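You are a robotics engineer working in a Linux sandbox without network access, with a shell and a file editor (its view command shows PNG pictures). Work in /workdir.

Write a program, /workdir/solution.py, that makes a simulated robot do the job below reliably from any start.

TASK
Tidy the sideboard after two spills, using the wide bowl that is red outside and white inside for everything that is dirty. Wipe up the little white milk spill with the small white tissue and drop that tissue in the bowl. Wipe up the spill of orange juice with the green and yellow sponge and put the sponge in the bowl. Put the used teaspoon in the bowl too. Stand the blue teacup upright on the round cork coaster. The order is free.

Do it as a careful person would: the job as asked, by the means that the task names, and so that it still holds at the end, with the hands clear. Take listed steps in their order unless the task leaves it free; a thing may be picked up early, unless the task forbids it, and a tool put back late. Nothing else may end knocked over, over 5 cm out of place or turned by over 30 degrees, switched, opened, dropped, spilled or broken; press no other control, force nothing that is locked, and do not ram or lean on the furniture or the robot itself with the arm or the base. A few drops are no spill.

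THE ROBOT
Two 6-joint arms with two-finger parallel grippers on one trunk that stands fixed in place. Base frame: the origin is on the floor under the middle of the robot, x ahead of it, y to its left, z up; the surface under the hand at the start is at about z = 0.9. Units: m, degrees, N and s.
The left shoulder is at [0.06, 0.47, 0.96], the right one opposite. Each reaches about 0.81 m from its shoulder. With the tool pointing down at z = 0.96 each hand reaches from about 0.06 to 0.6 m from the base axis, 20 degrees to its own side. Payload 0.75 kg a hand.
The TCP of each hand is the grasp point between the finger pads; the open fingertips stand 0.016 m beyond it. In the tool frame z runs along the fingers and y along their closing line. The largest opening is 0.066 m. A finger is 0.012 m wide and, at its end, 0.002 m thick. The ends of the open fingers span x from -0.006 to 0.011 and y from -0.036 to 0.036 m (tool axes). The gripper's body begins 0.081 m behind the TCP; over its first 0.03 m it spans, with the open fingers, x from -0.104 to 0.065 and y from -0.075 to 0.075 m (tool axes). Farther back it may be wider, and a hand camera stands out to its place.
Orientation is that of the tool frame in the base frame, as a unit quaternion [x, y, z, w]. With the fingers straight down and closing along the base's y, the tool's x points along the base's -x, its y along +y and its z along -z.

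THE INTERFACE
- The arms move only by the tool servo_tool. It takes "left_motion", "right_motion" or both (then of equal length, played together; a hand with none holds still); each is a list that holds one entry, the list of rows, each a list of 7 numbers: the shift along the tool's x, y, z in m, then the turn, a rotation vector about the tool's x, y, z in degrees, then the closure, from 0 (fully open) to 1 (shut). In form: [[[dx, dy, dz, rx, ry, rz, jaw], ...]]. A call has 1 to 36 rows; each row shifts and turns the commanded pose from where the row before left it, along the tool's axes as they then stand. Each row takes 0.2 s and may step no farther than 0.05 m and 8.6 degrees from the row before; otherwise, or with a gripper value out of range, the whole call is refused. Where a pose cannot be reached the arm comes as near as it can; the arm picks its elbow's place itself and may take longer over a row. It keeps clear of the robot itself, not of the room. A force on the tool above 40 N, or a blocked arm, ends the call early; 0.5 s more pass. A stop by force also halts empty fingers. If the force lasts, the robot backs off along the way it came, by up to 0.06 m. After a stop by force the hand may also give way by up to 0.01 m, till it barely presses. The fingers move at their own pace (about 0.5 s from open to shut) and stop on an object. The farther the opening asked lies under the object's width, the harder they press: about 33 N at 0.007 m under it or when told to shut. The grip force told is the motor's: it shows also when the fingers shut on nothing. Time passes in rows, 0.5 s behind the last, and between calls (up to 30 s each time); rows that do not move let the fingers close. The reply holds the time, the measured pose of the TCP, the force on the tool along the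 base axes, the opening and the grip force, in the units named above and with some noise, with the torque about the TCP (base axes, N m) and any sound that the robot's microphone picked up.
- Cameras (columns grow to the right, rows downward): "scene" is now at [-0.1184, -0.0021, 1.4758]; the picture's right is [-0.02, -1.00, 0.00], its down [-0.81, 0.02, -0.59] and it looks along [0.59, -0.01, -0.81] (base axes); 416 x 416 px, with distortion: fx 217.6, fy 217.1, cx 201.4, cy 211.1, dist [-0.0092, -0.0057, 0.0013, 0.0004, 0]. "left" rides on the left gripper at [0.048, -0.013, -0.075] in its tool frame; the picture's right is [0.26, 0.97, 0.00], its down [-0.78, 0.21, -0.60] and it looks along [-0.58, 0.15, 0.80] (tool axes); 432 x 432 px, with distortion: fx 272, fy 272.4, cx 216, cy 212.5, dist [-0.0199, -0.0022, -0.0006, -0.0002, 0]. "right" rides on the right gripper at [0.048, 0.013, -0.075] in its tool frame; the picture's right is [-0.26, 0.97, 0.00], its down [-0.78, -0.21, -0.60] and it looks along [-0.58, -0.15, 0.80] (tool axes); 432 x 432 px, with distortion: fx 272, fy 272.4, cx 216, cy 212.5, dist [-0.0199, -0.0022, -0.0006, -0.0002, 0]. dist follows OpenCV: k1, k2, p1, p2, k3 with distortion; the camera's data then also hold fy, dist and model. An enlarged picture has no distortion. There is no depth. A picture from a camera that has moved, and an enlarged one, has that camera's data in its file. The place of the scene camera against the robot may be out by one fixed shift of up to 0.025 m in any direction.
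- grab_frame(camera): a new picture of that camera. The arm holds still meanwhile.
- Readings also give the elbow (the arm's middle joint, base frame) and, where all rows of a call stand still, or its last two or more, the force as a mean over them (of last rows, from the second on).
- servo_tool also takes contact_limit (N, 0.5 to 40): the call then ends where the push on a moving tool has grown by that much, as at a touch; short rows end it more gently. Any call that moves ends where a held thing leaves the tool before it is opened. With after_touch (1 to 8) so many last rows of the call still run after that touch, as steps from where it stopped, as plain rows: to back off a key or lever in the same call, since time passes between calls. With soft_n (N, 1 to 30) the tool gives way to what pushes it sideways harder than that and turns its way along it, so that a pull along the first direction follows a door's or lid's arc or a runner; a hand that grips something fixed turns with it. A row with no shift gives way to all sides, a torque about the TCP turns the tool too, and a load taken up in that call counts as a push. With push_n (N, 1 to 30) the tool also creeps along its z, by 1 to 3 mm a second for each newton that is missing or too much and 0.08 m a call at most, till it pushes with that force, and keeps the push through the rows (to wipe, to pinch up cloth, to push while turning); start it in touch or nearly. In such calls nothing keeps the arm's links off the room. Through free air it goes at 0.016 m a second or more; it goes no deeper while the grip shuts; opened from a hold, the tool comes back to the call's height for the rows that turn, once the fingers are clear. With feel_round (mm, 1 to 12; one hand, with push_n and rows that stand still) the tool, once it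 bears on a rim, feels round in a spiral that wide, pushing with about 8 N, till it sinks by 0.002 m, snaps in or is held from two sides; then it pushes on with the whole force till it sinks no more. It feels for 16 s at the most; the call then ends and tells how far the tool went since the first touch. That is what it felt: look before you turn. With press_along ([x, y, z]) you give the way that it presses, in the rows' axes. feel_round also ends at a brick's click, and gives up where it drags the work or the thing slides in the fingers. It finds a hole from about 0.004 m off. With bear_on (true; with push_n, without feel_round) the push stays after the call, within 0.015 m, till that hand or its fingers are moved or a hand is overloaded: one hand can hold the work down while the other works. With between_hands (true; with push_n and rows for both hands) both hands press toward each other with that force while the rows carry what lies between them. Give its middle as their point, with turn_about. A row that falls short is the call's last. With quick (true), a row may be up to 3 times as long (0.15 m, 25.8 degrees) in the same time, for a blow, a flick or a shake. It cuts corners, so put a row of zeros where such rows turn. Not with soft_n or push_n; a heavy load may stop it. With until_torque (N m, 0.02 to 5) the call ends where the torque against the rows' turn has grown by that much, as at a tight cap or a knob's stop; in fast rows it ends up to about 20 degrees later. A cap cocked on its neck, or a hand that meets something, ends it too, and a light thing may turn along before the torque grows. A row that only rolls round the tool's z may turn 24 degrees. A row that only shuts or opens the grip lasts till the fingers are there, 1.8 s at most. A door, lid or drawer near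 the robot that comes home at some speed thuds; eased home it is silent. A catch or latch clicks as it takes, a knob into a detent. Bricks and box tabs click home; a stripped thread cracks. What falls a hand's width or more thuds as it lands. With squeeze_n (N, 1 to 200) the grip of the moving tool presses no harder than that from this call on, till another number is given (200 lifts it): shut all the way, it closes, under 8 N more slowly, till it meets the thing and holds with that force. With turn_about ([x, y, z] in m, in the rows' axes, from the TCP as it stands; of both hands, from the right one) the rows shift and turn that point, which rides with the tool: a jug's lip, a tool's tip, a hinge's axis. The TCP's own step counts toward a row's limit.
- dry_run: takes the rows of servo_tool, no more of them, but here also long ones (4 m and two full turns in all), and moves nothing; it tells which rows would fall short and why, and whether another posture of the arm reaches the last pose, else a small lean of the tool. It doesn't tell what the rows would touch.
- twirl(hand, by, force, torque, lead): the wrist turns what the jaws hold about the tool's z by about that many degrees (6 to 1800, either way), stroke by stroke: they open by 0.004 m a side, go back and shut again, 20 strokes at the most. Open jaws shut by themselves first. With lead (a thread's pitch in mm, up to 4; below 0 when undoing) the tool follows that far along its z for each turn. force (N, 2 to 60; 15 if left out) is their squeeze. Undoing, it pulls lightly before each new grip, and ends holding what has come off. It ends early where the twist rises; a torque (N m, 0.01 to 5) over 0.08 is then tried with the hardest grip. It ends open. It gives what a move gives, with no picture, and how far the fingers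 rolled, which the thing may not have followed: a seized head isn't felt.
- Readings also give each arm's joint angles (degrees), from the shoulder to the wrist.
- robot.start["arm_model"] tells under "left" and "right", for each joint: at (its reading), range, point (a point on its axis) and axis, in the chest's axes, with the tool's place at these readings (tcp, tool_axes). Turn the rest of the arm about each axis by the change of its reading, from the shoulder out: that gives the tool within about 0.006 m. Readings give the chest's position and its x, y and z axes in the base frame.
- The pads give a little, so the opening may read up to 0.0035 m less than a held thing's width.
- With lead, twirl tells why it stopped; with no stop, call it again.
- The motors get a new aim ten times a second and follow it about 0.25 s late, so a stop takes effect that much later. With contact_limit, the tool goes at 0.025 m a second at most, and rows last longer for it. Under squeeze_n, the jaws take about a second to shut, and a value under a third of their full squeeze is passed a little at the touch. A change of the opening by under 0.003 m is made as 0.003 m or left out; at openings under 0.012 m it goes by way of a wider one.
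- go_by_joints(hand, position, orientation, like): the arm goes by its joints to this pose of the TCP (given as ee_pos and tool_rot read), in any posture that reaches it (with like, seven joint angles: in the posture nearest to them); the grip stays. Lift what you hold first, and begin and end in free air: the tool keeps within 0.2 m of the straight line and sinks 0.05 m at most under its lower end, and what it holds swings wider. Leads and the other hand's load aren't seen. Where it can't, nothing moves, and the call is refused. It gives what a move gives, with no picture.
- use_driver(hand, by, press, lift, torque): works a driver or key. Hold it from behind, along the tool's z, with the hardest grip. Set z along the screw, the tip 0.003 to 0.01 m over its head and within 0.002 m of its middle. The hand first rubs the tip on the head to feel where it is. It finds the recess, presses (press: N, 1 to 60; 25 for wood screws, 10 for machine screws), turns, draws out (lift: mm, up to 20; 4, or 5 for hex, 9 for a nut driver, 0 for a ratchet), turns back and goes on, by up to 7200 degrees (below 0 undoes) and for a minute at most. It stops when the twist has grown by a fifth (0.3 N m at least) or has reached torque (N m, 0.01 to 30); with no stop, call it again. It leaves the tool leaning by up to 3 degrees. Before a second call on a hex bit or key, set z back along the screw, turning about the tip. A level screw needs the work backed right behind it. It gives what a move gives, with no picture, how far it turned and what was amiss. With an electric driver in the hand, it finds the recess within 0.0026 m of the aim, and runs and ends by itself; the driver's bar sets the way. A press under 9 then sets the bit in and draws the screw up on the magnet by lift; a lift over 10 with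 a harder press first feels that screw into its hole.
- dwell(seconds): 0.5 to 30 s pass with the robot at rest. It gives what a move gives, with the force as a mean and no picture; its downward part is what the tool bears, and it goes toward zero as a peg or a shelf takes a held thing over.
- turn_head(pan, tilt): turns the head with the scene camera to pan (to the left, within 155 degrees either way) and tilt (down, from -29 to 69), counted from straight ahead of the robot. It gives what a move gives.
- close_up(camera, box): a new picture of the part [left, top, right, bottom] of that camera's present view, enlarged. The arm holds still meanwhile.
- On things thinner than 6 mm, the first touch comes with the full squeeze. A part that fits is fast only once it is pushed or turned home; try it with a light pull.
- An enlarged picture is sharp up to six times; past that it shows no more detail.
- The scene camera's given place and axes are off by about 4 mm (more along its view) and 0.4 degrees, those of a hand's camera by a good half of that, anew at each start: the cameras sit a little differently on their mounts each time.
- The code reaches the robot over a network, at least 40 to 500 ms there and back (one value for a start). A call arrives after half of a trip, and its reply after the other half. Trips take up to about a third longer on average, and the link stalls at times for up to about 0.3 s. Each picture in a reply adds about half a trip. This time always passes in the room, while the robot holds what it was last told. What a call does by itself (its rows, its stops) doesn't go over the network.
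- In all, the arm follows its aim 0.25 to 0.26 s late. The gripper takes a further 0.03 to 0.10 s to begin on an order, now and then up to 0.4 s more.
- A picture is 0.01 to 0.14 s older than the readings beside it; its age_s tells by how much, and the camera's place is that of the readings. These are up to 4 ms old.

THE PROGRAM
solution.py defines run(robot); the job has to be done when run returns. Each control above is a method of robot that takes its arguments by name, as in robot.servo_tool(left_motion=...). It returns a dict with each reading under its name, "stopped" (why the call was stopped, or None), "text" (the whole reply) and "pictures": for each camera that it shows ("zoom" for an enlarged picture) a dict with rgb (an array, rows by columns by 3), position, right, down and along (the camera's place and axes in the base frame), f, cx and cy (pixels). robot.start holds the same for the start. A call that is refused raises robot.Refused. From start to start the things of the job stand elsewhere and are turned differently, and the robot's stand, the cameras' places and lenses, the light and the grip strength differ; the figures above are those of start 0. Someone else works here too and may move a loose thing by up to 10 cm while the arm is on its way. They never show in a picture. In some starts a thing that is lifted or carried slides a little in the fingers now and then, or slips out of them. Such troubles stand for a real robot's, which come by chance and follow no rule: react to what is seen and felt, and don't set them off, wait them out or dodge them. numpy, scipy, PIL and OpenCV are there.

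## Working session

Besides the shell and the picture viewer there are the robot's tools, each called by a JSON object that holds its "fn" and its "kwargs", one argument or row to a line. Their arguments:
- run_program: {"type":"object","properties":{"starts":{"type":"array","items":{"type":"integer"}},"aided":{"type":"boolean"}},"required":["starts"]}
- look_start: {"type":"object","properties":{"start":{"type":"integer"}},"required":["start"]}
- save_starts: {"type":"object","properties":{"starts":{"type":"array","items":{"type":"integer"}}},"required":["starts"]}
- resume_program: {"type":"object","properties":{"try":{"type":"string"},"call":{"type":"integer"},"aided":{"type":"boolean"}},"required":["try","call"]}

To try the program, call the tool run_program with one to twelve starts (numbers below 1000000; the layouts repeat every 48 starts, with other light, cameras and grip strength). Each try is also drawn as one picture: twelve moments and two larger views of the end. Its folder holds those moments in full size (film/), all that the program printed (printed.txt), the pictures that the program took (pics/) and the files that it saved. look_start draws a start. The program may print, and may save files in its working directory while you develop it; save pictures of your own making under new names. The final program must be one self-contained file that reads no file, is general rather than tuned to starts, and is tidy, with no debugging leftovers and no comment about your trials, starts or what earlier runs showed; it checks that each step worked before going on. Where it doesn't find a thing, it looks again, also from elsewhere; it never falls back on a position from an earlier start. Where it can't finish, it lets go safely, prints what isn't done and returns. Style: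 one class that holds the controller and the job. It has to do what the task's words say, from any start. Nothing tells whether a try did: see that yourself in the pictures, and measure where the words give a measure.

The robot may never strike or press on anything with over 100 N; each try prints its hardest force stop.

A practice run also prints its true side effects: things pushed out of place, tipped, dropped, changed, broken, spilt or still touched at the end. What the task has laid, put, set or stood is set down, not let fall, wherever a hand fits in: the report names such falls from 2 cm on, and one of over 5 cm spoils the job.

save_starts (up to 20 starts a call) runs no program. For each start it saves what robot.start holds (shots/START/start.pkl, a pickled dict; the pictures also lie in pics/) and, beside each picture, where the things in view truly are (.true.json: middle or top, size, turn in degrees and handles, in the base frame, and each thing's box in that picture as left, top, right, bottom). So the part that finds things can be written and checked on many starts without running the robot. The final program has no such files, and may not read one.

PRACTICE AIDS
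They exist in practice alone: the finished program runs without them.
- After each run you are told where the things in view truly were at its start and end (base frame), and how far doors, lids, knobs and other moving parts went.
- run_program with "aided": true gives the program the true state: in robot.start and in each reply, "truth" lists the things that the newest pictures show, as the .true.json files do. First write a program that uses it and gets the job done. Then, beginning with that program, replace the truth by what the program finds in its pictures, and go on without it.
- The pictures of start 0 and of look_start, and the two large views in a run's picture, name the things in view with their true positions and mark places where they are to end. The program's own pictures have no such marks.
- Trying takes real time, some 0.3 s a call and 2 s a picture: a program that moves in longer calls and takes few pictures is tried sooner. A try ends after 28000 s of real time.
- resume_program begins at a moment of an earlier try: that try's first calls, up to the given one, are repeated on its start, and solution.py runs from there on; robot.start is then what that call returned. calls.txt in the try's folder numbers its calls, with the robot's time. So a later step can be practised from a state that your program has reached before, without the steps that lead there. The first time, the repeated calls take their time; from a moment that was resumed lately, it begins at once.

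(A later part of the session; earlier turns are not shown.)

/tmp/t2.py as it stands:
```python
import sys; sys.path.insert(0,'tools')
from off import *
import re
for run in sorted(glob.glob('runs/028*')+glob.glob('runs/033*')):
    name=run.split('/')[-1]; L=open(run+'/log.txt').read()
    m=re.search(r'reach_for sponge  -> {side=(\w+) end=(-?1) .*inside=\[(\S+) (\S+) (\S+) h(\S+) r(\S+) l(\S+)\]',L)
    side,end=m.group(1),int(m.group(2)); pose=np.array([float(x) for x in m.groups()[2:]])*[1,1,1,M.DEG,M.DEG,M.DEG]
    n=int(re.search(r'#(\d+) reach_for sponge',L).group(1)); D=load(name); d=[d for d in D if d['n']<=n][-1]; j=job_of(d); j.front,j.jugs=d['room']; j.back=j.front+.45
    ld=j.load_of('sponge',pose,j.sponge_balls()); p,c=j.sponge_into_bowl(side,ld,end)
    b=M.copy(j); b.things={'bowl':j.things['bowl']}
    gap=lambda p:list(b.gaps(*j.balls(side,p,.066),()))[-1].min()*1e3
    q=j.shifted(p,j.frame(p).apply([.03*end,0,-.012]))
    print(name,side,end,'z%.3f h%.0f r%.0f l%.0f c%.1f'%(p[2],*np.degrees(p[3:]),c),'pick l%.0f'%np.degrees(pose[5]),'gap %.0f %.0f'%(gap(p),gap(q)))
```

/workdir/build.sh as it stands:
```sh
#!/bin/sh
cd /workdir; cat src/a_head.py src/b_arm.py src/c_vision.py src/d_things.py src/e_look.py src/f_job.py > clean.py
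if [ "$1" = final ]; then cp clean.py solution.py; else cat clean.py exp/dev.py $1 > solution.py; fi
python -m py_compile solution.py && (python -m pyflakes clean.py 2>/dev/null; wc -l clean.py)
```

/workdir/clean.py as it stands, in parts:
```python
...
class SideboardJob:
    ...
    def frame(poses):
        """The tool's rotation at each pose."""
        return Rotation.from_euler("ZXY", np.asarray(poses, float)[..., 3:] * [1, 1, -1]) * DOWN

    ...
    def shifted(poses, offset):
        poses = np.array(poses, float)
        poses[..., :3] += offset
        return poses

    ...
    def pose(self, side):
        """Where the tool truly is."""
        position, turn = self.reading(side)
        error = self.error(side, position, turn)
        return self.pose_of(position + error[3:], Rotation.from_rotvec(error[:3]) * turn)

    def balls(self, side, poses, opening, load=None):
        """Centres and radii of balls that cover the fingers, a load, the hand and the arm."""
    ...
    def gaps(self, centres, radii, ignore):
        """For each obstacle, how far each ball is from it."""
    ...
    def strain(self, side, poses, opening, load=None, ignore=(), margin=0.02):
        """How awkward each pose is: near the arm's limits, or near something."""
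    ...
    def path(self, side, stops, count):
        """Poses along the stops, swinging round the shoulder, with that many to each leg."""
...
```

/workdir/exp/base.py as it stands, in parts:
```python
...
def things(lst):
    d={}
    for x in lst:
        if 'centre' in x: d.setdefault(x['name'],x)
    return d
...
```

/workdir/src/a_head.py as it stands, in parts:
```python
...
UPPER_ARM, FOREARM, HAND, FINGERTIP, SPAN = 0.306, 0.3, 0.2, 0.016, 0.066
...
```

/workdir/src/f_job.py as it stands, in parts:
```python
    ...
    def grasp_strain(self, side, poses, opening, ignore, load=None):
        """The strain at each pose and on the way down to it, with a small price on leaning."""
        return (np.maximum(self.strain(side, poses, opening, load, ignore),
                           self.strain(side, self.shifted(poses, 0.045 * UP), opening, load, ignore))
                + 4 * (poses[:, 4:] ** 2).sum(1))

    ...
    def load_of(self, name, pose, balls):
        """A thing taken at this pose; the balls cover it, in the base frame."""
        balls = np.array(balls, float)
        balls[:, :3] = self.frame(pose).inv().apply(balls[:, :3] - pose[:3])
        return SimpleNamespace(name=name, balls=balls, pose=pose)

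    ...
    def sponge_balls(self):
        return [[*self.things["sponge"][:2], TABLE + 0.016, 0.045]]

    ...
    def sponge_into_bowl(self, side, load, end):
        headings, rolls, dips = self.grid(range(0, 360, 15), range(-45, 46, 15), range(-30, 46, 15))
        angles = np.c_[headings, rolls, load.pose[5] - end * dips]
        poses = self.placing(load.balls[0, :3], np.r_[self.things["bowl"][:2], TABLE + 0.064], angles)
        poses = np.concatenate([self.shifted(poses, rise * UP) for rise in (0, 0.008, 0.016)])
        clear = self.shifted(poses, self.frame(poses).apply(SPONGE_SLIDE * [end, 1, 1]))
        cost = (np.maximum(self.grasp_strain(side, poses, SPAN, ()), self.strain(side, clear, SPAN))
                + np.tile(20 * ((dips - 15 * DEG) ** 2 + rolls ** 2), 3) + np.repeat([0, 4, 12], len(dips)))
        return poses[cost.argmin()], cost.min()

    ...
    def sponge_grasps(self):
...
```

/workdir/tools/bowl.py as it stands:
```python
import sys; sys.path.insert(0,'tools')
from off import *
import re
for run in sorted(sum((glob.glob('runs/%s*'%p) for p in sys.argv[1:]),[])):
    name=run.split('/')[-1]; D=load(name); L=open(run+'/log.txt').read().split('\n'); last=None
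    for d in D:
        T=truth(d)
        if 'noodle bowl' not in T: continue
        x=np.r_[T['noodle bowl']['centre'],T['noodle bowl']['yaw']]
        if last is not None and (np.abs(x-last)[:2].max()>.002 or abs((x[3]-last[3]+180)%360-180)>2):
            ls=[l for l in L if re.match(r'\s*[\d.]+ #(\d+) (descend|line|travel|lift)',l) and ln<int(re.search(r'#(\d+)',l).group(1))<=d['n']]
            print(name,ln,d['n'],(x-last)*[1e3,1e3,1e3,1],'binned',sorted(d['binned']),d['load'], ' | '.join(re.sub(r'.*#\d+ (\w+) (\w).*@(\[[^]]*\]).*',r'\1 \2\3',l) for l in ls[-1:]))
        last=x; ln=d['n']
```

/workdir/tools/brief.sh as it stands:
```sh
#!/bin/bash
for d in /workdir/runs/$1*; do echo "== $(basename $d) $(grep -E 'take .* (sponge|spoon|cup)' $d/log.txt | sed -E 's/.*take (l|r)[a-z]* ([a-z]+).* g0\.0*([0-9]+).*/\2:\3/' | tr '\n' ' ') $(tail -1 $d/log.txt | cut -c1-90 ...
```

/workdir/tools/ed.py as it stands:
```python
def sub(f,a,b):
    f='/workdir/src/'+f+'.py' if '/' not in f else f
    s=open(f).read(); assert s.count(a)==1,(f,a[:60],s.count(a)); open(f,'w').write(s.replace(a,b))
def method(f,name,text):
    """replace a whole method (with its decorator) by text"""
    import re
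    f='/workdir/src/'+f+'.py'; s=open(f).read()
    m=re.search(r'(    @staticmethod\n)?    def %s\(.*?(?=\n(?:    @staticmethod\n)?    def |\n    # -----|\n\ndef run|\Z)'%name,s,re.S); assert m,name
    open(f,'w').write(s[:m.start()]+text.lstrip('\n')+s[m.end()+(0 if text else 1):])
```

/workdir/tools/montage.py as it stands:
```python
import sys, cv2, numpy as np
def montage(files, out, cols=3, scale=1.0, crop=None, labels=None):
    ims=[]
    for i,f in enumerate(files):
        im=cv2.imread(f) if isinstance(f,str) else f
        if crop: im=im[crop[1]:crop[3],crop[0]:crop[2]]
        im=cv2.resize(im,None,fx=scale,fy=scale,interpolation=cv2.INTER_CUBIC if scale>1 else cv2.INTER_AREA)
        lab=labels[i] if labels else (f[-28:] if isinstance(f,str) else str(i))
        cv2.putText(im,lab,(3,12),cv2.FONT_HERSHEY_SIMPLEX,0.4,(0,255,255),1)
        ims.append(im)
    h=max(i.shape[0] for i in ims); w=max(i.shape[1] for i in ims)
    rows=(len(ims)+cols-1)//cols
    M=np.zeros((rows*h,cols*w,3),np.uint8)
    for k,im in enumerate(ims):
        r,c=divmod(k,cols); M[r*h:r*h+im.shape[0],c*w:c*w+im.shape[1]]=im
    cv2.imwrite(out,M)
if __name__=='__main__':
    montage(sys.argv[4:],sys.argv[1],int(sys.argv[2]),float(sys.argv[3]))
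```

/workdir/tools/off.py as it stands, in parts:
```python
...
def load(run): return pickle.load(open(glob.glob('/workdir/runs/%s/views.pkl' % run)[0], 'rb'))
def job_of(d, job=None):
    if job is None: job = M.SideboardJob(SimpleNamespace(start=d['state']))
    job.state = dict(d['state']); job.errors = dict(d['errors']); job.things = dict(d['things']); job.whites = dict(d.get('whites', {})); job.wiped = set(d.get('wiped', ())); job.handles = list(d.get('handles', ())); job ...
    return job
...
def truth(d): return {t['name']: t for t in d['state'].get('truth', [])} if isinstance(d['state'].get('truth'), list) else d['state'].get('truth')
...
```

```bash
cd /workdir && cat > /tmp/e.py <<'E'
import sys; sys.path.insert(0,'tools')
from ed import *
sub('f_job','(np.maximum(self.grasp_strain(side, poses, SPAN, ()), self.strain(side, clear, SPAN))','(self.grasp_strain(side, poses, SPAN, ()) + 0.25 * self.strain(side, clear, SPAN)')
E
python /tmp/e.py; ./build.sh; python /tmp/t2.py | awk '{print substr($1,10),$3,$4,$5,$6,$7,$8,$10,$12,$13}' | paste - - | grep -E "166|101|117"; grep -E "reach_for sponge" runs/033_start166/log.txt runs/026_start118/log.txt| cut -c1-250; cat > /tmp/t3.py <<'E'
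import sys; sys.path.insert(0,'tools')
from off import *
import re,time
name='033_start166'; L=open('runs/'+name+'/log.txt').read()
n=int(re.search(r'#(\d+) reach_for sponge',L).group(1)); D=load(name); d=[d for d in D if d['n']<=n][-1]; j=job_of(d); j.front,j.jugs=d['room']; j.back=j.front+.45
j.spills={'juice':SimpleNamespace(points=np.array([.343,.174])+np.random.uniform(-.025,.025,(50,2)))}
gs=sorted(j.sponge_grasps(),key=lambda g:sum(g.costs)+max(g.costs))[:5]
for g in gs:
    ld=j.load_of('sponge',g.inside,j.sponge_balls()); p,c=j.sponge_into_bowl(g.side,ld,g.end)
    b=M.copy(j); b.things={'bowl':j.things['bowl']}
    gap=lambda p:list(b.gaps(*j.balls(g.side,p,.066),()))[-1].min()*1e3
    q=j.shifted(p,j.frame(p).apply([.03*g.end,0,-.012]))
    print(g.side,g.end,np.degrees(g.pose[3:]).round(),np.round(g.costs,1),p[2].round(3),np.degrees(p[3:]).round(),'gap %.0f %.0f'%(gap(p),gap(q)))
E
python /tmp/t3.py
```

```text
1496 clean.py
101 1 z0.979 h75 r-15 l-30 c9.5 l0 12 15	102 1 z0.977 h90 r0 l-15 c1.9 l0 16 15
109 1 z0.985 h90 r-15 l-30 c4.3 l0 18 29	117 -1 z0.983 h270 r0 l30 c2.5 l0 20 29
162 1 z0.980 h165 r15 l-15 c2.0 l0 24 18	166 1 z0.993 h330 r-30 l30 c36.9 l30 11 -6
runs/033_start166/log.txt: 405.0 #247 reach_for sponge  -> {side=left end=1 opening=0.059 pose=[0.266 0.068 0.924 h339 r0 l30] inside=[0.293 0.057 0.924 h339 r0 l30] costs=(11.569, 20.489, 0.274)} cpu4.4
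runs/026_start118/log.txt: 289.4 #212 reach_for sponge  -> {side=left end=1 opening=0.066 pose=[0.262 0.069 0.924 h339 r0 l10] inside=[0.291 0.058 0.924 h339 r0 l10] costs=(3.613, 19.910, 0.030)} cpu4.6
left -1 [159.   0.  10.] [ 5.6 26.1  0.8] 0.994 [255.  30.  40.] gap 10 28
left 1 [339.   0.  10.] [ 3.6 28.6  0. ] 0.99 [ 75. -30. -35.] gap 11 23
left 1 [339.   0.   0.] [ 0.  32.4  0.3] 1.005 [ 90. -30. -45.] gap 11 31
left -1 [159.   0.   0.] [ 2.  32.7  0.3] 1.005 [270.  30.  45.] gap 10 36
left -1 [-21.   0.  30.] [13.6 30.1  2.5] 0.998 [270.  30.  45.] gap 9 32
```

{"fn": "run_program", "kwargs": {
  "starts": [198,223,196,310,193,195,199,201,202,203,206,207],
  "aided": true
}}

```text
start 198: the program ran to its end; ended at 417 s after 312 calls; force stops 0; side effects: none; picture: runs/036_start198/film.png
truly, at the start (base frame, m): small tissue middle [0.409, 0.017, 0.905], its own corners [[0.348, 0.037, 0.9], [0.39, -0.051, 0.9], [0.475, -0.013, 0.906], [0.429, 0.083, 0.9]], 92% lying open; noodle bowl middle [0.37, 0.19, 0.942], turned -90.0 degrees; teaspoon middle [0.549, 0.35, 0.907], turned -26.0 degrees; sponge middle [0.339, 0.368, 0.916]; teacup middle [0.334, -0.136, 0.931], turned -165.0 degrees; coaster top [0.571, 0.19, 0.906], turned -96.0 degrees; purple towel middle [0.578, -0.468, 1.111], its own corners [[0.589, -0.206, 0.903], [0.48, -0.781, 0.906], [0.689, -0.822, 1.101], [0.701, -0.16, 1.101]], 24% lying open; spare vacuum jug middle [0.595, -0.48, 1.067], turned 107.0 degrees; spare vacuum jug middle [0.594, -0.655, 1.055], turned 107.0 degrees; coaster middle [0.571, 0.19, 0.903], turned -96.0 degrees; towel end drawer middle [0.404, -0.53, 0.748], slid to 0.0 (shut 0.0, open 0.268)
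truly, at the end (base frame, m): small tissue middle [0.351, 0.175, 0.919], its own corners [[0.332, 0.172, 0.922], [0.354, 0.151, 0.922], [0.392, 0.169, 0.927], [0.351, 0.187, 0.908]], 20% lying open; noodle bowl middle [0.37, 0.19, 0.942], turned -90.0 degrees; teaspoon middle [0.393, 0.209, 0.947], turned -125.0 degrees; sponge middle [0.366, 0.196, 0.96]; teacup middle [0.566, 0.186, 0.937], turned -157.0 degrees; coaster top [0.571, 0.19, 0.906], turned -96.0 degrees; water jug lid middle [0.552, 0.72, 1.226], turned to -0.0 degrees (shut 0.0, open 80.0); water jug middle [0.532, 0.724, 1.058], turned -11.0 degrees; spare vacuum jug middle [0.594, -0.655, 1.055], turned 107.0 degrees; wooden serving board middle [0.25, -1.02, 0.909], turned -86.0 degrees
truly, parts that move: towel end drawer slides from 0 (shut) to 268 (open) mm: 0 at the start, 0 to 0 on the way, 0 at the end; water jug lid turns from 0 (shut) to 80 (open) degrees: -0 at the start, -0 to -0 on the way, -0 at the end; jug end drawer slides from 0 (shut) to 268 (open) mm: 0 at the start, 0 to 0 on the way, 0 at the end; centre drawer slides from 0 (shut) to 268 (open) mm: 0 at the start, 0 to 0 on the way, 0 at the end

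start 223: the program ran to its end; ended at 601 s after 349 calls; force stops 0; side effects: none; picture: runs/036_start223/film.png
truly, at the start (base frame, m): small tissue middle [0.409, 0.017, 0.905], its own corners [[0.348, 0.037, 0.9], [0.39, -0.051, 0.9], [0.475, -0.013, 0.906], [0.429, 0.083, 0.9]], 92% lying open; noodle bowl middle [0.37, 0.19, 0.942], turned -90.0 degrees; teaspoon middle [0.595, 0.412, 0.907], turned -23.0 degrees; sponge middle [0.325, 0.35, 0.916]; teacup middle [0.274, -0.108, 0.931], turned -176.0 degrees; coaster top [0.609, 0.242, 0.906], turned -171.0 degrees; purple towel middle [0.578, -0.468, 1.111], its own corners [[0.589, -0.206, 0.903], [0.48, -0.781, 0.906], [0.689, -0.822, 1.101], [0.701, -0.16, 1.101]], 24% lying open; spare vacuum jug middle [0.595, -0.48, 1.067], turned 107.0 degrees; spare vacuum jug middle [0.595, -0.305, 1.067], turned 107.0 degrees; spare vacuum jug middle [0.594, -0.655, 1.055], turned 107.0 degrees; towel end drawer middle [0.404, -0.53, 0.748], slid to 0.0 (shut 0.0, open 0.268); coaster middle [0.609, 0.242, 0.903], turned -171.0 degrees
truly, at the end (base frame, m): small tissue middle [0.353, 0.185, 0.914], its own corners [[0.356, 0.193, 0.913], [0.339, 0.153, 0.93], [0.359, 0.162, 0.908], [0.377, 0.197, 0.913]], 15% lying open; noodle bowl middle [0.375, 0.177, 0.942], turned -113.0 degrees; teaspoon middle [0.41, 0.197, 0.952], turned -154.0 degrees; sponge middle [0.38, 0.179, 0.953]; teacup middle [0.595, 0.234, 0.937], turned -128.0 degrees; water jug lid middle [0.552, 0.72, 1.226], turned to -0.0 degrees (shut 0.0, open 80.0); water jug middle [0.532, 0.724, 1.058], turned -11.0 degrees; wooden serving board middle [0.25, -1.02, 0.909], turned -86.0 degrees
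truly, parts that move: towel end drawer slides from 0 (shut) to 268 (open) mm: 0 at the start, 0 to 0 on the way, 0 at the end; water jug lid turns from 0 (shut) to 80 (open) degrees: -0 at the start, -0 to -0 on the way, -0 at the end; jug end drawer slides from 0 (shut) to 268 (open) mm: 0 at the start, 0 to 0 on the way, 0 at the end; centre drawer slides from 0 (shut) to 268 (open) mm: 0 at the start, 0 to 0 on the way, 0 at the end

start 196: the program ran to its end; ended at 470 s after 341 calls; force stops 0; side effects: none; picture: runs/036_start196/film.png
truly, at the start (base frame, m): small tissue middle [0.409, -0.083, 0.905], its own corners [[0.348, -0.063, 0.9], [0.39, -0.151, 0.9], [0.475, -0.113, 0.906], [0.429, -0.017, 0.9]], 92% lying open; noodle bowl middle [0.414, 0.12, 0.942], turned 179.0 degrees; teaspoon middle [0.506, 0.408, 0.907], turned 180.0 degrees; sponge middle [0.288, 0.275, 0.916]; teacup middle [0.355, -0.223, 0.931], turned 48.0 degrees; coaster top [0.602, 0.206, 0.906], turned -72.0 degrees; purple towel middle [0.578, -0.568, 1.111], its own corners [[0.589, -0.306, 0.903], [0.48, -0.881, 0.906], [0.689, -0.922, 1.101], [0.701, -0.26, 1.101]], 24% lying open; spare vacuum jug middle [0.595, -0.405, 1.067], turned 107.0 degrees; spare vacuum jug middle [0.595, -0.58, 1.067], turned 107.0 degrees; spare vacuum jug middle [0.594, -0.755, 1.055], turned 107.0 degrees; coaster middle [0.602, 0.206, 0.903], turned -72.0 degrees
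truly, at the end (base frame, m): small tissue middle [0.422, 0.094, 0.927], its own corners [[0.413, 0.115, 0.92], [0.422, 0.077, 0.926], [0.441, 0.065, 0.952], [0.41, 0.085, 0.927]], 20% lying open; noodle bowl middle [0.414, 0.12, 0.942], turned 179.0 degrees; teaspoon middle [0.44, 0.105, 0.949], turned 150.0 degrees; sponge middle [0.413, 0.125, 0.956]; teacup middle [0.592, 0.22, 0.937], turned 111.0 degrees; water jug lid middle [0.552, 0.62, 1.226], turned to -0.0 degrees (shut 0.0, open 80.0); water jug middle [0.532, 0.624, 1.058], turned -11.0 degrees; purple towel middle [0.578, -0.568, 1.111], its own corners [[0.589, -0.306, 0.903], [0.48, -0.881, 0.906], [0.689, -0.922, 1.101], [0.701, -0.26, 1.101]], 24% lying open; spare vacuum jug middle [0.595, -0.58, 1.067], turned 107.0 degrees; spare vacuum jug middle [0.594, -0.755, 1.055], turned 107.0 degrees
truly, parts that move: water jug lid turns from 0 (shut) to 80 (open) degrees: -0 at the start, -0 to -0 on the way, -0 at the end; jug end drawer slides from 0 (shut) to 268 (open) mm: 0 at the start, 0 to 0 on the way, 0 at the end; centre drawer slides from 0 (shut) to 268 (open) mm: 0 at the start, 0 to 0 on the way, 0 at the end; towel end drawer slides from 0 (shut) to 268 (open) mm: 0 at the start, 0 to 0 on the way, 0 at the end

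start 310: the program ran to its end; ended at 482 s after 293 calls; force stops 0; side effects: none; picture: runs/036_start310/film.png
truly, at the start (base frame, m): small tissue middle [0.409, -0.283, 0.905], its own corners [[0.348, -0.263, 0.9], [0.39, -0.351, 0.9], [0.475, -0.313, 0.906], [0.429, -0.217, 0.9]], 92% lying open; noodle bowl middle [0.37, -0.115, 0.942], turned 178.0 degrees; teaspoon middle [0.571, 0.066, 0.907], turned 68.0 degrees; sponge middle [0.319, 0.058, 0.916]; teacup middle [0.277, -0.393, 0.931], turned 113.0 degrees; water jug lid middle [0.552, 0.42, 1.226], turned to -0.0 degrees (shut 0.0, open 80.0); water jug middle [0.533, 0.423, 1.058], turned -11.0 degrees; coaster middle [0.539, -0.096, 0.903], turned -94.0 degrees; centre drawer middle [0.404, -0.289, 0.748], slid to 0.0 (shut 0.0, open 0.268)
truly, at the end (base frame, m): small tissue middle [0.359, -0.12, 0.92], its own corners [[0.339, -0.095, 0.916], [0.366, -0.158, 0.923], [0.395, -0.141, 0.925], [0.371, -0.102, 0.908]], 20% lying open; noodle bowl middle [0.37, -0.115, 0.942], turned 178.0 degrees; teaspoon middle [0.379, -0.088, 0.947], turned -98.0 degrees; sponge middle [0.384, -0.099, 0.965]; teacup middle [0.532, -0.079, 0.937], turned 126.0 degrees; purple towel middle [0.577, -0.768, 1.111], its own corners [[0.589, -0.506, 0.903], [0.48, -1.081, 0.906], [0.689, -1.122, 1.101], [0.701, -0.46, 1.101]], 24% lying open; spare vacuum jug middle [0.595, -0.78, 1.067], turned 107.0 degrees
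truly, parts that move: water jug lid turns from 0 (shut) to 80 (open) degrees: -0 at the start, -0 to -0 on the way, -0 at the end; centre drawer slides from 0 (shut) to 268 (open) mm: 0 at the start, 0 to 0 on the way, 0 at the end; jug end drawer slides from 0 (shut) to 268 (open) mm: 0 at the start, 0 to 0 on the way, 0 at the end

start 193: the program ran to its end; ended at 508 s after 383 calls; force stops 0; side effects: none; picture: runs/036_start193/film.png
truly, at the start (base frame, m): small tissue middle [0.459, -0.083, 0.905], its own corners [[0.398, -0.063, 0.9], [0.44, -0.151, 0.9], [0.525, -0.113, 0.906], [0.479, -0.017, 0.9]], 92% lying open; noodle bowl middle [0.42, 0.09, 0.942], turned -90.0 degrees; teaspoon middle [0.573, 0.368, 0.907], turned -53.0 degrees; sponge middle [0.349, 0.259, 0.916]; teacup middle [0.399, -0.237, 0.931], turned -31.0 degrees; coaster top [0.661, 0.221, 0.906], turned -70.0 degrees; purple towel middle [0.628, -0.568, 1.111], its own corners [[0.639, -0.306, 0.903], [0.53, -0.881, 0.906], [0.739, -0.922, 1.101], [0.751, -0.26, 1.101]], 24% lying open; spare vacuum jug middle [0.645, -0.405, 1.067], turned 107.0 degrees; spare vacuum jug middle [0.645, -0.58, 1.067], turned 107.0 degrees; coaster middle [0.661, 0.221, 0.903], turned -70.0 degrees; spare vacuum jug middle [0.644, -0.755, 1.055], turned 107.0 degrees
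truly, at the end (base frame, m): small tissue middle [0.403, 0.08, 0.919], its own corners [[0.385, 0.096, 0.914], [0.388, 0.066, 0.92], [0.428, 0.054, 0.917], [0.4, 0.092, 0.943]], 16% lying open; noodle bowl middle [0.42, 0.09, 0.942], turned -90.0 degrees; teaspoon middle [0.388, 0.109, 0.951], turned -28.0 degrees; sponge middle [0.418, 0.091, 0.954]; teacup middle [0.663, 0.217, 0.937], turned -11.0 degrees; water jug lid middle [0.602, 0.62, 1.226], turned to -0.0 degrees (shut 0.0, open 80.0); water jug middle [0.582, 0.624, 1.058], turned -11.0 degrees
truly, parts that move: water jug lid turns from 0 (shut) to 80 (open) degrees: -0 at the start, -0 to -0 on the way, -0 at the end; jug end drawer slides from 0 (shut) to 268 (open) mm: 0 at the start, 0 to 0 on the way, 0 at the end; centre drawer slides from 0 (shut) to 268 (open) mm: 0 at the start, 0 to 0 on the way, 0 at the end

start 195: the program ran to its end; ended at 525 s after 368 calls; force stops 0; side effects: none; picture: runs/036_start195/film.png
truly, at the start (base frame, m): small tissue middle [0.409, -0.083, 0.905], its own corners [[0.348, -0.063, 0.9], [0.39, -0.151, 0.9], [0.475, -0.113, 0.906], [0.429, -0.017, 0.9]], 92% lying open; noodle bowl middle [0.315, 0.095, 0.942], turned 96.0 degrees; teaspoon middle [0.472, 0.271, 0.907], turned 85.0 degrees; sponge middle [0.314, 0.27, 0.916]; teacup middle [0.395, -0.236, 0.931], turned -74.0 degrees; coaster top [0.575, 0.143, 0.906], turned 74.0 degrees; purple towel middle [0.578, -0.568, 1.111], its own corners [[0.589, -0.306, 0.903], [0.48, -0.881, 0.906], [0.689, -0.922, 1.101], [0.701, -0.26, 1.101]], 24% lying open; spare vacuum jug middle [0.595, -0.405, 1.067], turned 107.0 degrees; spare vacuum jug middle [0.595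, -0.58, 1.067], turned 107.0 degrees; coaster middle [0.575, 0.143, 0.903], turned 74.0 degrees; spare vacuum jug middle [0.594, -0.755, 1.055], turned 107.0 degrees
truly, at the end (base frame, m): small tissue middle [0.315, 0.074, 0.916], its own corners [[0.31, 0.067, 0.908], [0.301, 0.093, 0.918], [0.322, 0.072, 0.93], [0.322, 0.056, 0.919]], 13% lying open; noodle bowl middle [0.315, 0.095, 0.942], turned 96.0 degrees; teaspoon middle [0.348, 0.097, 0.95], turned 176.0 degrees; sponge middle [0.318, 0.086, 0.953]; teacup middle [0.582, 0.137, 0.937], turned -36.0 degrees; water jug lid middle [0.552, 0.62, 1.226], turned to -0.0 degrees (shut 0.0, open 80.0); water jug middle [0.532, 0.624, 1.058], turned -11.0 degrees; purple towel middle [0.578, -0.568, 1.111], its own corners [[0.589, -0.306, 0.903], [0.48, -0.881, 0.906], [0.689, -0.922, 1.101], [0.701, -0.26, 1.101]], 24% lying open
truly, parts that move: water jug lid turns from 0 (shut) to 80 (open) degrees: -0 at the start, -0 to -0 on the way, -0 at the end; jug end drawer slides from 0 (shut) to 268 (open) mm: 0 at the start, 0 to 0 on the way, 0 at the end; centre drawer slides from 0 (shut) to 268 (open) mm: 0 at the start, 0 to 0 on the way, 0 at the end

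start 199: the program ran to its end; ended at 525 s after 395 calls; force stops 0; side effects: none; picture: runs/036_start199/film.png
truly, at the start (base frame, m): small tissue middle [0.459, -0.083, 0.905], its own corners [[0.398, -0.063, 0.9], [0.44, -0.151, 0.9], [0.525, -0.113, 0.906], [0.479, -0.017, 0.9]], 92% lying open; noodle bowl middle [0.42, 0.09, 0.942], turned -90.0 degrees; teaspoon middle [0.507, 0.304, 0.907], turned 108.0 degrees; sponge middle [0.331, 0.259, 0.916]; teacup middle [0.375, -0.225, 0.931], turned 34.0 degrees; coaster top [0.644, 0.215, 0.906], turned 47.0 degrees; purple towel middle [0.628, -0.568, 1.111], its own corners [[0.639, -0.306, 0.903], [0.53, -0.881, 0.906], [0.739, -0.922, 1.101], [0.751, -0.26, 1.101]], 24% lying open; spare vacuum jug middle [0.645, -0.405, 1.067], turned 107.0 degrees; spare vacuum jug middle [0.645, -0.58, 1.067], turned 107.0 degrees; coaster middle [0.644, 0.215, 0.903], turned 47.0 degrees
truly, at the end (base frame, m): small tissue middle [0.386, 0.087, 0.924], its own corners [[0.379, 0.114, 0.928], [0.366, 0.075, 0.939], [0.413, 0.06, 0.912], [0.409, 0.109, 0.917]], 20% lying open; noodle bowl middle [0.42, 0.09, 0.942], turned -90.0 degrees; teaspoon middle [0.449, 0.074, 0.949], turned 150.0 degrees; sponge middle [0.422, 0.09, 0.956]; teacup middle [0.643, 0.229, 0.937], turned 85.0 degrees; water jug lid middle [0.602, 0.62, 1.226], turned to -0.0 degrees (shut 0.0, open 80.0); water jug middle [0.582, 0.624, 1.058], turned -11.0 degrees
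truly, parts that move: water jug lid turns from 0 (shut) to 80 (open) degrees: -0 at the start, -0 to -0 on the way, -0 at the end; jug end drawer slides from 0 (shut) to 268 (open) mm: 0 at the start, 0 to 0 on the way, 0 at the end; centre drawer slides from 0 (shut) to 268 (open) mm: 0 at the start, 0 to 0 on the way, 0 at the end

start 201: the program ran to its end; ended at 477 s after 340 calls; force stops 0; side effects: none; picture: runs/036_start201/film.png
truly, at the start (base frame, m): small tissue middle [0.409, -0.083, 0.905], its own corners [[0.348, -0.063, 0.9], [0.39, -0.151, 0.9], [0.475, -0.113, 0.906], [0.429, -0.017, 0.9]], 92% lying open; noodle bowl middle [0.356, 0.087, 0.942], turned -177.0 degrees; teaspoon middle [0.502, 0.252, 0.907], turned 167.0 degrees; sponge middle [0.318, 0.257, 0.916]; teacup middle [0.31, -0.232, 0.931], turned -7.0 degrees; coaster top [0.604, 0.093, 0.906], turned 22.0 degrees; purple towel middle [0.578, -0.568, 1.111], its own corners [[0.589, -0.306, 0.903], [0.48, -0.881, 0.906], [0.689, -0.922, 1.101], [0.701, -0.26, 1.101]], 24% lying open; spare vacuum jug middle [0.595, -0.405, 1.067], turned 107.0 degrees; spare vacuum jug middle [0.595, -0.58, 1.067], turned 107.0 degrees; spare vacuum jug middle [0.594, -0.755, 1.055], turned 107.0 degrees; coaster middle [0.604, 0.093, 0.903], turned 22.0 degrees
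truly, at the end (base frame, m): small tissue middle [0.355, 0.083, 0.93], its own corners [[0.352, 0.082, 0.914], [0.368, 0.064, 0.908], [0.384, 0.076, 0.954], [0.326, 0.096, 0.915]], 18% lying open; noodle bowl middle [0.356, 0.087, 0.942], turned -178.0 degrees; teaspoon middle [0.38, 0.075, 0.947], turned 150.0 degrees; sponge middle [0.375, 0.096, 0.964]; teacup middle [0.61, 0.105, 0.937], turned 53.0 degrees; water jug lid middle [0.552, 0.62, 1.226], turned to -0.0 degrees (shut 0.0, open 80.0); water jug middle [0.532, 0.624, 1.058], turned -11.0 degrees; purple towel middle [0.578, -0.568, 1.111], its own corners [[0.589, -0.306, 0.903], [0.48, -0.881, 0.906], [0.689, -0.922, 1.101], [0.701, -0.26, 1.101]], 24% lying open; spare vacuum jug middle [0.595, -0.58, 1.067], turned 107.0 degrees; spare vacuum jug middle [0.594, -0.755, 1.055], turned 107.0 degrees
truly, parts that move: water jug lid turns from 0 (shut) to 80 (open) degrees: -0 at the start, -0 to -0 on the way, -0 at the end; jug end drawer slides from 0 (shut) to 268 (open) mm: 0 at the start, 0 to 0 on the way, 0 at the end; centre drawer slides from 0 (shut) to 268 (open) mm: 0 at the start, 0 to 0 on the way, 0 at the end

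start 202: the program ran to its end; ended at 494 s after 375 calls; force stops 0; side effects: none; picture: runs/036_start202/film.png
truly, at the start (base frame, m): small tissue middle [0.409, -0.083, 0.905], its own corners [[0.348, -0.063, 0.9], [0.39, -0.151, 0.9], [0.475, -0.113, 0.906], [0.429, -0.017, 0.9]], 92% lying open; noodle bowl middle [0.375, 0.082, 0.942], turned 180.0 degrees; teaspoon middle [0.536, 0.274, 0.907], turned 165.0 degrees; sponge middle [0.342, 0.252, 0.916]; teacup middle [0.33, -0.237, 0.931], turned -37.0 degrees; coaster top [0.584, 0.157, 0.906], turned -170.0 degrees; purple towel middle [0.578, -0.568, 1.111], its own corners [[0.589, -0.306, 0.903], [0.48, -0.881, 0.906], [0.689, -0.922, 1.101], [0.701, -0.26, 1.101]], 24% lying open; spare vacuum jug middle [0.595, -0.405, 1.067], turned 107.0 degrees; spare vacuum jug middle [0.595, -0.58, 1.067], turned 107.0 degrees; coaster middle [0.584, 0.157, 0.903], turned -170.0 degrees; spare vacuum jug middle [0.594, -0.755, 1.055], turned 107.0 degrees
truly, at the end (base frame, m): small tissue middle [0.364, 0.07, 0.925], its own corners [[0.346, 0.084, 0.918], [0.344, 0.05, 0.925], [0.371, 0.036, 0.945], [0.377, 0.085, 0.932]], 17% lying open; noodle bowl middle [0.375, 0.082, 0.942], turned 180.0 degrees; teaspoon middle [0.4, 0.094, 0.948], turned -151.0 degrees; sponge middle [0.38, 0.095, 0.962]; teacup middle [0.595, 0.157, 0.937], turned -8.0 degrees; water jug lid middle [0.552, 0.62, 1.226], turned to -0.0 degrees (shut 0.0, open 80.0); water jug middle [0.532, 0.624, 1.058], turned -11.0 degrees; purple towel middle [0.578, -0.568, 1.111], its own corners [[0.589, -0.306, 0.903], [0.48, -0.881, 0.906], [0.689, -0.922, 1.101], [0.701, -0.26, 1.101]], 24% lying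 open; spare vacuum jug middle [0.594, -0.755, 1.055], turned 107.0 degrees; spare vacuum jug middle [0.595, -0.58, 1.067], turned 107.0 degrees
truly, parts that move: water jug lid turns from 0 (shut) to 80 (open) degrees: -0 at the start, -0 to -0 on the way, -0 at the end; jug end drawer slides from 0 (shut) to 268 (open) mm: 0 at the start, 0 to 0 on the way, 0 at the end; centre drawer slides from 0 (shut) to 268 (open) mm: 0 at the start, 0 to 0 on the way, 0 at the end

start 203: the program ran to its end; ended at 465 s after 315 calls; force stops 0; side effects: none; picture: runs/036_start203/film.png
truly, at the start (base frame, m): small tissue middle [0.409, -0.083, 0.905], its own corners [[0.348, -0.063, 0.9], [0.39, -0.151, 0.9], [0.475, -0.113, 0.906], [0.429, -0.017, 0.9]], 92% lying open; noodle bowl middle [0.37, 0.09, 0.942], turned -90.0 degrees; teaspoon middle [0.49, 0.373, 0.907], turned -55.0 degrees; sponge middle [0.323, 0.236, 0.916]; teacup middle [0.283, -0.156, 0.931], turned -87.0 degrees; coaster top [0.578, 0.217, 0.906], turned 42.0 degrees; purple towel middle [0.578, -0.568, 1.111], its own corners [[0.589, -0.306, 0.903], [0.48, -0.881, 0.906], [0.689, -0.922, 1.101], [0.701, -0.26, 1.101]], 24% lying open; spare vacuum jug middle [0.595, -0.405, 1.067], turned 107.0 degrees; spare vacuum jug middle [0.595, -0.58, 1.067], turned 107.0 degrees; coaster middle [0.578, 0.217, 0.903], turned 42.0 degrees; spare vacuum jug middle [0.594, -0.755, 1.055], turned 107.0 degrees
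truly, at the end (base frame, m): small tissue middle [0.355, 0.077, 0.923], its own corners [[0.332, 0.11, 0.926], [0.358, 0.077, 0.909], [0.392, 0.084, 0.933], [0.378, 0.076, 0.94]], 19% lying open; noodle bowl middle [0.37, 0.091, 0.942], turned -89.0 degrees; teaspoon middle [0.341, 0.095, 0.948], turned 4.0 degrees; sponge middle [0.377, 0.09, 0.962]; teacup middle [0.581, 0.204, 0.937], turned -58.0 degrees; water jug lid middle [0.552, 0.62, 1.226], turned to -0.0 degrees (shut 0.0, open 80.0); water jug middle [0.532, 0.624, 1.058], turned -11.0 degrees; purple towel middle [0.578, -0.568, 1.111], its own corners [[0.589, -0.306, 0.903], [0.48, -0.881, 0.906], [0.689, -0.922, 1.101], [0.701, -0.26, 1.101]], 24% lying open; spare vacuum jug middle [0.594, -0.755, 1.055], turned 107.0 degrees; spare vacuum jug middle [0.595, -0.58, 1.067], turned 107.0 degrees
truly, parts that move: water jug lid turns from 0 (shut) to 80 (open) degrees: -0 at the start, -0 to -0 on the way, -0 at the end; jug end drawer slides from 0 (shut) to 268 (open) mm: 0 at the start, 0 to 0 on the way, 0 at the end; centre drawer slides from 0 (shut) to 268 (open) mm: 0 at the start, 0 to 0 on the way, 0 at the end

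start 206: the program ran to its end; ended at 510 s after 335 calls; force stops 0; side effects: none; picture: runs/036_start206/film.png
truly, at the start (base frame, m): small tissue middle [0.409, -0.083, 0.905], its own corners [[0.348, -0.063, 0.9], [0.39, -0.151, 0.9], [0.475, -0.113, 0.906], [0.429, -0.017, 0.9]], 92% lying open; noodle bowl middle [0.37, 0.09, 0.942], turned -90.0 degrees; teaspoon middle [0.474, 0.426, 0.907], turned -89.0 degrees; sponge middle [0.405, 0.262, 0.916]; teacup middle [0.304, -0.203, 0.931], turned 175.0 degrees; coaster top [0.605, 0.109, 0.906], turned -115.0 degrees; purple towel middle [0.578, -0.568, 1.111], its own corners [[0.589, -0.306, 0.903], [0.48, -0.881, 0.906], [0.689, -0.922, 1.101], [0.701, -0.26, 1.101]], 24% lying open; spare vacuum jug middle [0.595, -0.405, 1.067], turned 107.0 degrees; spare vacuum jug middle [0.595, -0.58, 1.067], turned 107.0 degrees; spare vacuum jug middle [0.594, -0.755, 1.055], turned 107.0 degrees; coaster middle [0.605, 0.109, 0.903], turned -115.0 degrees
truly, at the end (base frame, m): small tissue middle [0.353, 0.096, 0.927], its own corners [[0.326, 0.108, 0.929], [0.344, 0.075, 0.919], [0.391, 0.071, 0.938], [0.347, 0.121, 0.919]], 22% lying open; noodle bowl middle [0.37, 0.09, 0.942], turned -90.0 degrees; teaspoon middle [0.403, 0.091, 0.951], turned -167.0 degrees; sponge middle [0.368, 0.078, 0.959]; teacup middle [0.603, 0.101, 0.937], turned -125.0 degrees; coaster top [0.606, 0.108, 0.906], turned -115.0 degrees; water jug lid middle [0.552, 0.62, 1.226], turned to -0.0 degrees (shut 0.0, open 80.0); water jug middle [0.532, 0.624, 1.058], turned -11.0 degrees; purple towel middle [0.578, -0.568, 1.111], its own corners [[0.589, -0.306, 0.903], [0.48, -0.881, 0.906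], [0.689, -0.922, 1.101], [0.701, -0.26, 1.101]], 24% lying open; spare vacuum jug middle [0.595, -0.58, 1.067], turned 107.0 degrees; spare vacuum jug middle [0.594, -0.755, 1.055], turned 107.0 degrees
truly, parts that move: water jug lid turns from 0 (shut) to 80 (open) degrees: -0 at the start, -0 to -0 on the way, -0 at the end; jug end drawer slides from 0 (shut) to 268 (open) mm: 0 at the start, 0 to 0 on the way, 0 at the end; centre drawer slides from 0 (shut) to 268 (open) mm: 0 at the start, 0 to 0 on the way, 0 at the end; towel end drawer slides from 0 (shut) to 268 (open) mm: 0 at the start, 0 to 0 on the way, 0 at the end

start 207: the program ran to its end; ended at 353 s after 287 calls; force stops 0; side effects: none; picture: runs/036_start207/film.png
truly, at the start (base frame, m): small tissue middle [0.409, -0.083, 0.905], its own corners [[0.348, -0.063, 0.9], [0.39, -0.151, 0.9], [0.475, -0.113, 0.906], [0.429, -0.017, 0.9]], 92% lying open; noodle bowl middle [0.34, 0.085, 0.942], turned -87.0 degrees; teaspoon middle [0.532, 0.438, 0.907], turned 145.0 degrees; sponge middle [0.337, 0.248, 0.916]; teacup middle [0.282, -0.124, 0.931], turned -79.0 degrees; coaster top [0.562, 0.221, 0.906], turned 111.0 degrees; purple towel middle [0.578, -0.568, 1.111], its own corners [[0.589, -0.306, 0.903], [0.48, -0.881, 0.906], [0.689, -0.922, 1.101], [0.701, -0.26, 1.101]], 24% lying open; spare vacuum jug middle [0.595, -0.405, 1.067], turned 107.0 degrees; spare vacuum jug middle [0.595, -0.58, 1.067], turned 107.0 degrees; coaster middle [0.562, 0.221, 0.903], turned 111.0 degrees; spare vacuum jug middle [0.594, -0.755, 1.055], turned 107.0 degrees; water jug middle [0.532, 0.624, 1.058], turned -11.0 degrees
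truly, at the end (base frame, m): small tissue middle [0.319, 0.098, 0.928], its own corners [[0.291, 0.09, 0.93], [0.304, 0.076, 0.917], [0.368, 0.082, 0.938], [0.311, 0.124, 0.929]], 29% lying open; noodle bowl middle [0.34, 0.085, 0.942], turned -87.0 degrees; teaspoon middle [0.365, 0.073, 0.947], turned 152.0 degrees; sponge middle [0.361, 0.093, 0.964]; teacup middle [0.572, 0.216, 0.937], turned -28.0 degrees; water jug lid middle [0.552, 0.62, 1.226], turned to -0.0 degrees (shut 0.0, open 80.0); water jug middle [0.532, 0.624, 1.058], turned -11.0 degrees; purple towel middle [0.578, -0.568, 1.111], its own corners [[0.589, -0.306, 0.903], [0.48, -0.881, 0.906], [0.689, -0.922, 1.101], [0.701, -0.26, 1.101]], 24% lying open; spare vacuum jug middle [0.595, -0.58, 1.067], turned 107.0 degrees; spare vacuum jug middle [0.594, -0.755, 1.055], turned 107.0 degrees
truly, parts that move: water jug lid turns from 0 (shut) to 80 (open) degrees: -0 at the start, -0 to -0 on the way, -0 at the end; jug end drawer slides from 0 (shut) to 268 (open) mm: 0 at the start, 0 to 0 on the way, 0 at the end; centre drawer slides from 0 (shut) to 268 (open) mm: 0 at the start, 0 to 0 on the way, 0 at the end
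```

```bash
cd /workdir && tools/brief.sh 036; grep -h clinging runs/036*/log.txt | awk '{print $NF}' | tr '\n' ' '; echo; python tools/bowl.py 036 | sed "s/'//g" | cut -c1-200
```

```text
== 036_start193 spoon:51 sponge:85 cup:24 cup:68  done ['spoon', 'tissue', 'sponge', 'cup'] ['juice', 'milk'] cpu 53
== 036_start195 spoon:53 sponge:105 cup:37 cup:53  done ['spoon', 'tissue', 'sponge', 'cup'] ['juice', 'milk'] cpu 51
== 036_start196 spoon:54 sponge:82 cup:34 cup:27  done ['spoon', 'tissue', 'sponge', 'cup'] ['juice', 'milk'] cpu 52
== 036_start198 spoon:20 sponge:108 cup:62  done ['spoon', 'tissue', 'sponge', 'cup'] ['juice', 'milk'] cpu 41
== 036_start199 spoon:57 sponge:75 cup:33 cup:60  done ['spoon', 'tissue', 'sponge', 'cup'] ['juice', 'milk'] cpu 52
== 036_start201 spoon:57 sponge:86 cup:36 cup:55  done ['spoon', 'tissue', 'sponge', 'cup'] ['juice', 'milk'] cpu 50
 204.5 #156 residue milk -> arr(38, 2)
== 036_start202 spoon:58 sponge:87 cup:23 cup:61  done ['spoon', 'tissue', 'sponge', 'cup'] ['juice', 'milk'] cpu 56
 433.0 #333 in_place  -> False cup
== 036_start203 spoon:55 sponge:107 cup:53  done ['spoon', 'tissue', 'sponge', 'cup'] ['juice', 'milk'] cpu 45
 110.4 #87 !! take: RuntimeError('the jaws have no firm hold of the spoon')
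== 036_start206 spoon:56 sponge:78 cup:22 cup:48  done ['spoon', 'tissue', 'sponge', 'cup'] ['juice', 'milk'] cpu 50
   stop: stopped in row 6 (right hand): the held thing left the tool; the commanded pose is now the measured one | ['stopped in row 6 (right hand): the held thing left th
 444.3 #292 !! travel: RuntimeError('the cup slipped out of the hand')
== 036_start207 spoon:59 sponge:100 cup:39  done ['spoon', 'tissue', 'sponge', 'cup'] ['juice', 'milk'] cpu 40
== 036_start223 spoon:49 sponge:99 cup:49  done ['spoon', 'tissue', 'sponge', 'cup'] ['juice', 'milk'] cpu 42
== 036_start310 spoon:20 sponge:80 cup:50  done ['spoon', 'tissue', 'sponge', 'cup'] ['juice', 'milk'] cpu 40
544.0 915.0 682.0 -101.0 292.0 636.0 -84.0 568.0 -67.0 961.0 58.0 479.0 335.0 272.0 -139.0 -249.0 616.0 526.0 196.0 192.0 373.0 -132.0 70.0 1969.0 488.0 359.0 -515.0 -233.0 
036_start223 166 170 [ 2. -5.  1. -9.] binned [spoon, tissue] {left: None, right: None} 
036_start223 228 232 [  1. -10.   2. -15.] binned [spoon] {left: None, right: None} 
036_start223 232 235 [ 2.  2. -2.  1.] binned [spoon] {left: None, right: None} lift r[0.351 0.135 1.067 h-99 r24 l-55]
036_start310 96 105 [2. 5. 5. 0.] binned [] {left: spoon, right: None} descend l[0.381 -0.080 0.970 h-105 r30 l20]
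036_start310 105 114 [-2. -5. -5.  0.] binned [spoon] {left: None, right: None} travel l[0.171 0.659 1.158 h59 r-0 l-0]
```

```bash
cd /workdir; cat > tools/cling.py <<'E'
import sys; sys.path.insert(0,'tools')
from off import *
import re
def cases(*pre):
    for run in sorted(sum((glob.glob('runs/%s*'%p) for p in pre),[])):
        name=run.split('/')[-1]; D=load(name)
        for n,v in re.findall(r'#(\d+) clinging  -> (\S+)',open(run+'/log.txt').read()):
            hs=[d for d in D if d['n']<=int(n) and d['cam']!='scene'][-2:]
            z=[truth(h).get('small tissue',{}).get('centre',[0,0,0])[2] for h in hs]
            yield name,int(n),float(v),hs,z
if __name__=='__main__':
    last=None
    for name,n,v,hs,z in cases(*sys.argv[1:]):
        print(('\n'+name if name!=last else ''),'[%d %.0f z%.3f]'%(n,v,z[1]),end=''); last=name
E
python tools/cling.py 036; echo; awk '{s=$2; sub("#","",s); if (s+0>=283 && s+0<=322) print}' runs/036_start206/log.txt | grep -v compare | cut -c1-200
```

```text
036_start193 [172 544 z0.923] [192 915 z0.923] [212 682 z0.923] [231 -101 z0.923]
036_start195 [179 292 z0.917] [200 636 z0.917] [221 -84 z0.917]
036_start196 [171 568 z0.929] [191 -67 z0.929]
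036_start198 [173 961 z0.920] [194 58 z0.920]
036_start199 [176 479 z0.927] [196 335 z0.927] [218 272 z0.927] [238 -139 z0.927]
036_start201 [190 -249 z0.932]
036_start202 [173 616 z0.926] [195 526 z0.926] [215 196 z0.926]
036_start203 [200 192 z0.923]
036_start206 [177 373 z0.929] [199 -132 z0.929]
036_start207 [176 70 z0.929]
036_start223 [173 1969 z1.048] [195 488 z0.919] [214 359 z0.919] [235 -515 z0.918]
036_start310 [181 -233 z0.921]
 429.1 #284 in_place  -> True cup
 429.1 #284 reach_for cup  -> {side=right grip=(right, 1, 0.000) opening=0.040 pose=[0.350 -0.235 0.950 h50 r8 l0] relay=[ 0.355 -0.08   0.9  ] costs=(0.162, 0.129, 6.933, 13.364, 22)} cpu4.8
 431.3 #285 line right [0.350 -0.235 0.962 h50 r8 l0] 0.010 ->  @[0.351 -0.236 0.965 h50 r7 l1] g0.0400 F[2. 1. 7.]
 434.1 #288 descend right [0.350 -0.235 0.950 h50 r8 l0] ->  @[0.349 -0.235 0.950 h50 r8 l0] g0.0400 F[2. 2. 7.]
 440.0 #291 lift right 0.050 ->  @[0.348 -0.238 0.985 h50 r9 l-3] g0.0022 F[ -1.  -0. -11.]
 440.0 #291 take right cup 25 arr(2, 4) ->  @[0.348 -0.238 0.985 h50 r9 l-3] g0.0022 F[ -1.  -0. -11.]
 444.3 #292 !! travel: RuntimeError('the cup slipped out of the hand')
 448.4 #294 lift right 0.090 ->  @[0.337 -0.137 1.076 h58 r8 l-5] g0.0400 F[ -1.  -2. -10.]
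 448.4 #294 let_go right 0.040 ->  @[0.337 -0.137 1.076 h58 r8 l-5] g0.0400 F[ -1.  -2. -10.]
 448.4 #294 recover  -> 
 454.4 #295 travel right [0.170 -0.660 1.160 h-60 r0 l0] ->  @[0.172 -0.664 1.149 h-59 r1 l-2] g0.0400 F[  1.  -0. -10.]
 454.4 #298 survey  -> bowl[0.377 0.083] coaster[0.609 0.099] cup[ 0.318 -0.147] sponge[0.406 0.076 2.583] H[-172.] 
 454.4 #298 overview  ->  
 462.8 #299 travel left [0.315 -0.073 1.060 h340 r-8 l50] ->  @[0.312 -0.071 1.059 h-20 r-8 l51] g0.0659 F[-4. 16. -6.]
 462.8 #302 survey  -> bowl[0.377 0.083] coaster[0.609 0.099] cup[ 0.318 -0.147] H[-172.] 
 468.6 #305 travel left [0.344 -0.116 1.000 h320 r-8 l40] (cup) ->  @[0.341 -0.115 0.998 h-40 r-8 l40] g0.0400 F[-8. 19. -5.]
 469.8 #307 in_place  -> True cup
 469.8 #307 reach_for cup  -> {side=left grip=(left, -1, 0.698) opening=0.040 pose=[0.344 -0.116 0.950 h320 r-8 l40] relay=None costs=(14.548, 8.141)}
 472.8 #309 line left [0.344 -0.116 0.962 h320 r-8 l40] 0.010 ->  @[0.346 -0.119 0.965 h-40 r-8 l40] g0.0400 F[ 0. -4.  5.]
 475.6 #312 descend left [0.344 -0.116 0.950 h320 r-8 l40] ->  @[0.345 -0.116 0.949 h-40 r-8 l40] g0.0400 F[ 1. -3.  6.]
 481.8 #315 lift left 0.050 ->  @[0.337 -0.099 0.974 h-40 r-7 l38] g0.0048 F[  9. -22.  -2.]
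 481.8 #315 take left cup 25 arr(2, 4) ->  @[0.337 -0.099 0.974 h-40 r-7 l38] g0.0048 F[  9. -22.  -2.]
 487.9 #316 travel left [0.616 0.138 0.996 h350 r-8 l40] (coaster) ->  @[0.611 0.139 0.990 h-10 r-8 l39] g0.0033 F[-17.  12.  -3.]
 487.9 #319 survey  -> bowl[0.377 0.083] coaster[0.609 0.099] sponge[0.406 0.076 2.585] H[-172.] 
 491.2 #321 line left [0.616 0.138 0.978 h350 r-8 l40] 0.010 ->  @[0.619 0.137 0.979 h-10 r-8 l41] g0.0033 F[ 2. -2.  5.]
```

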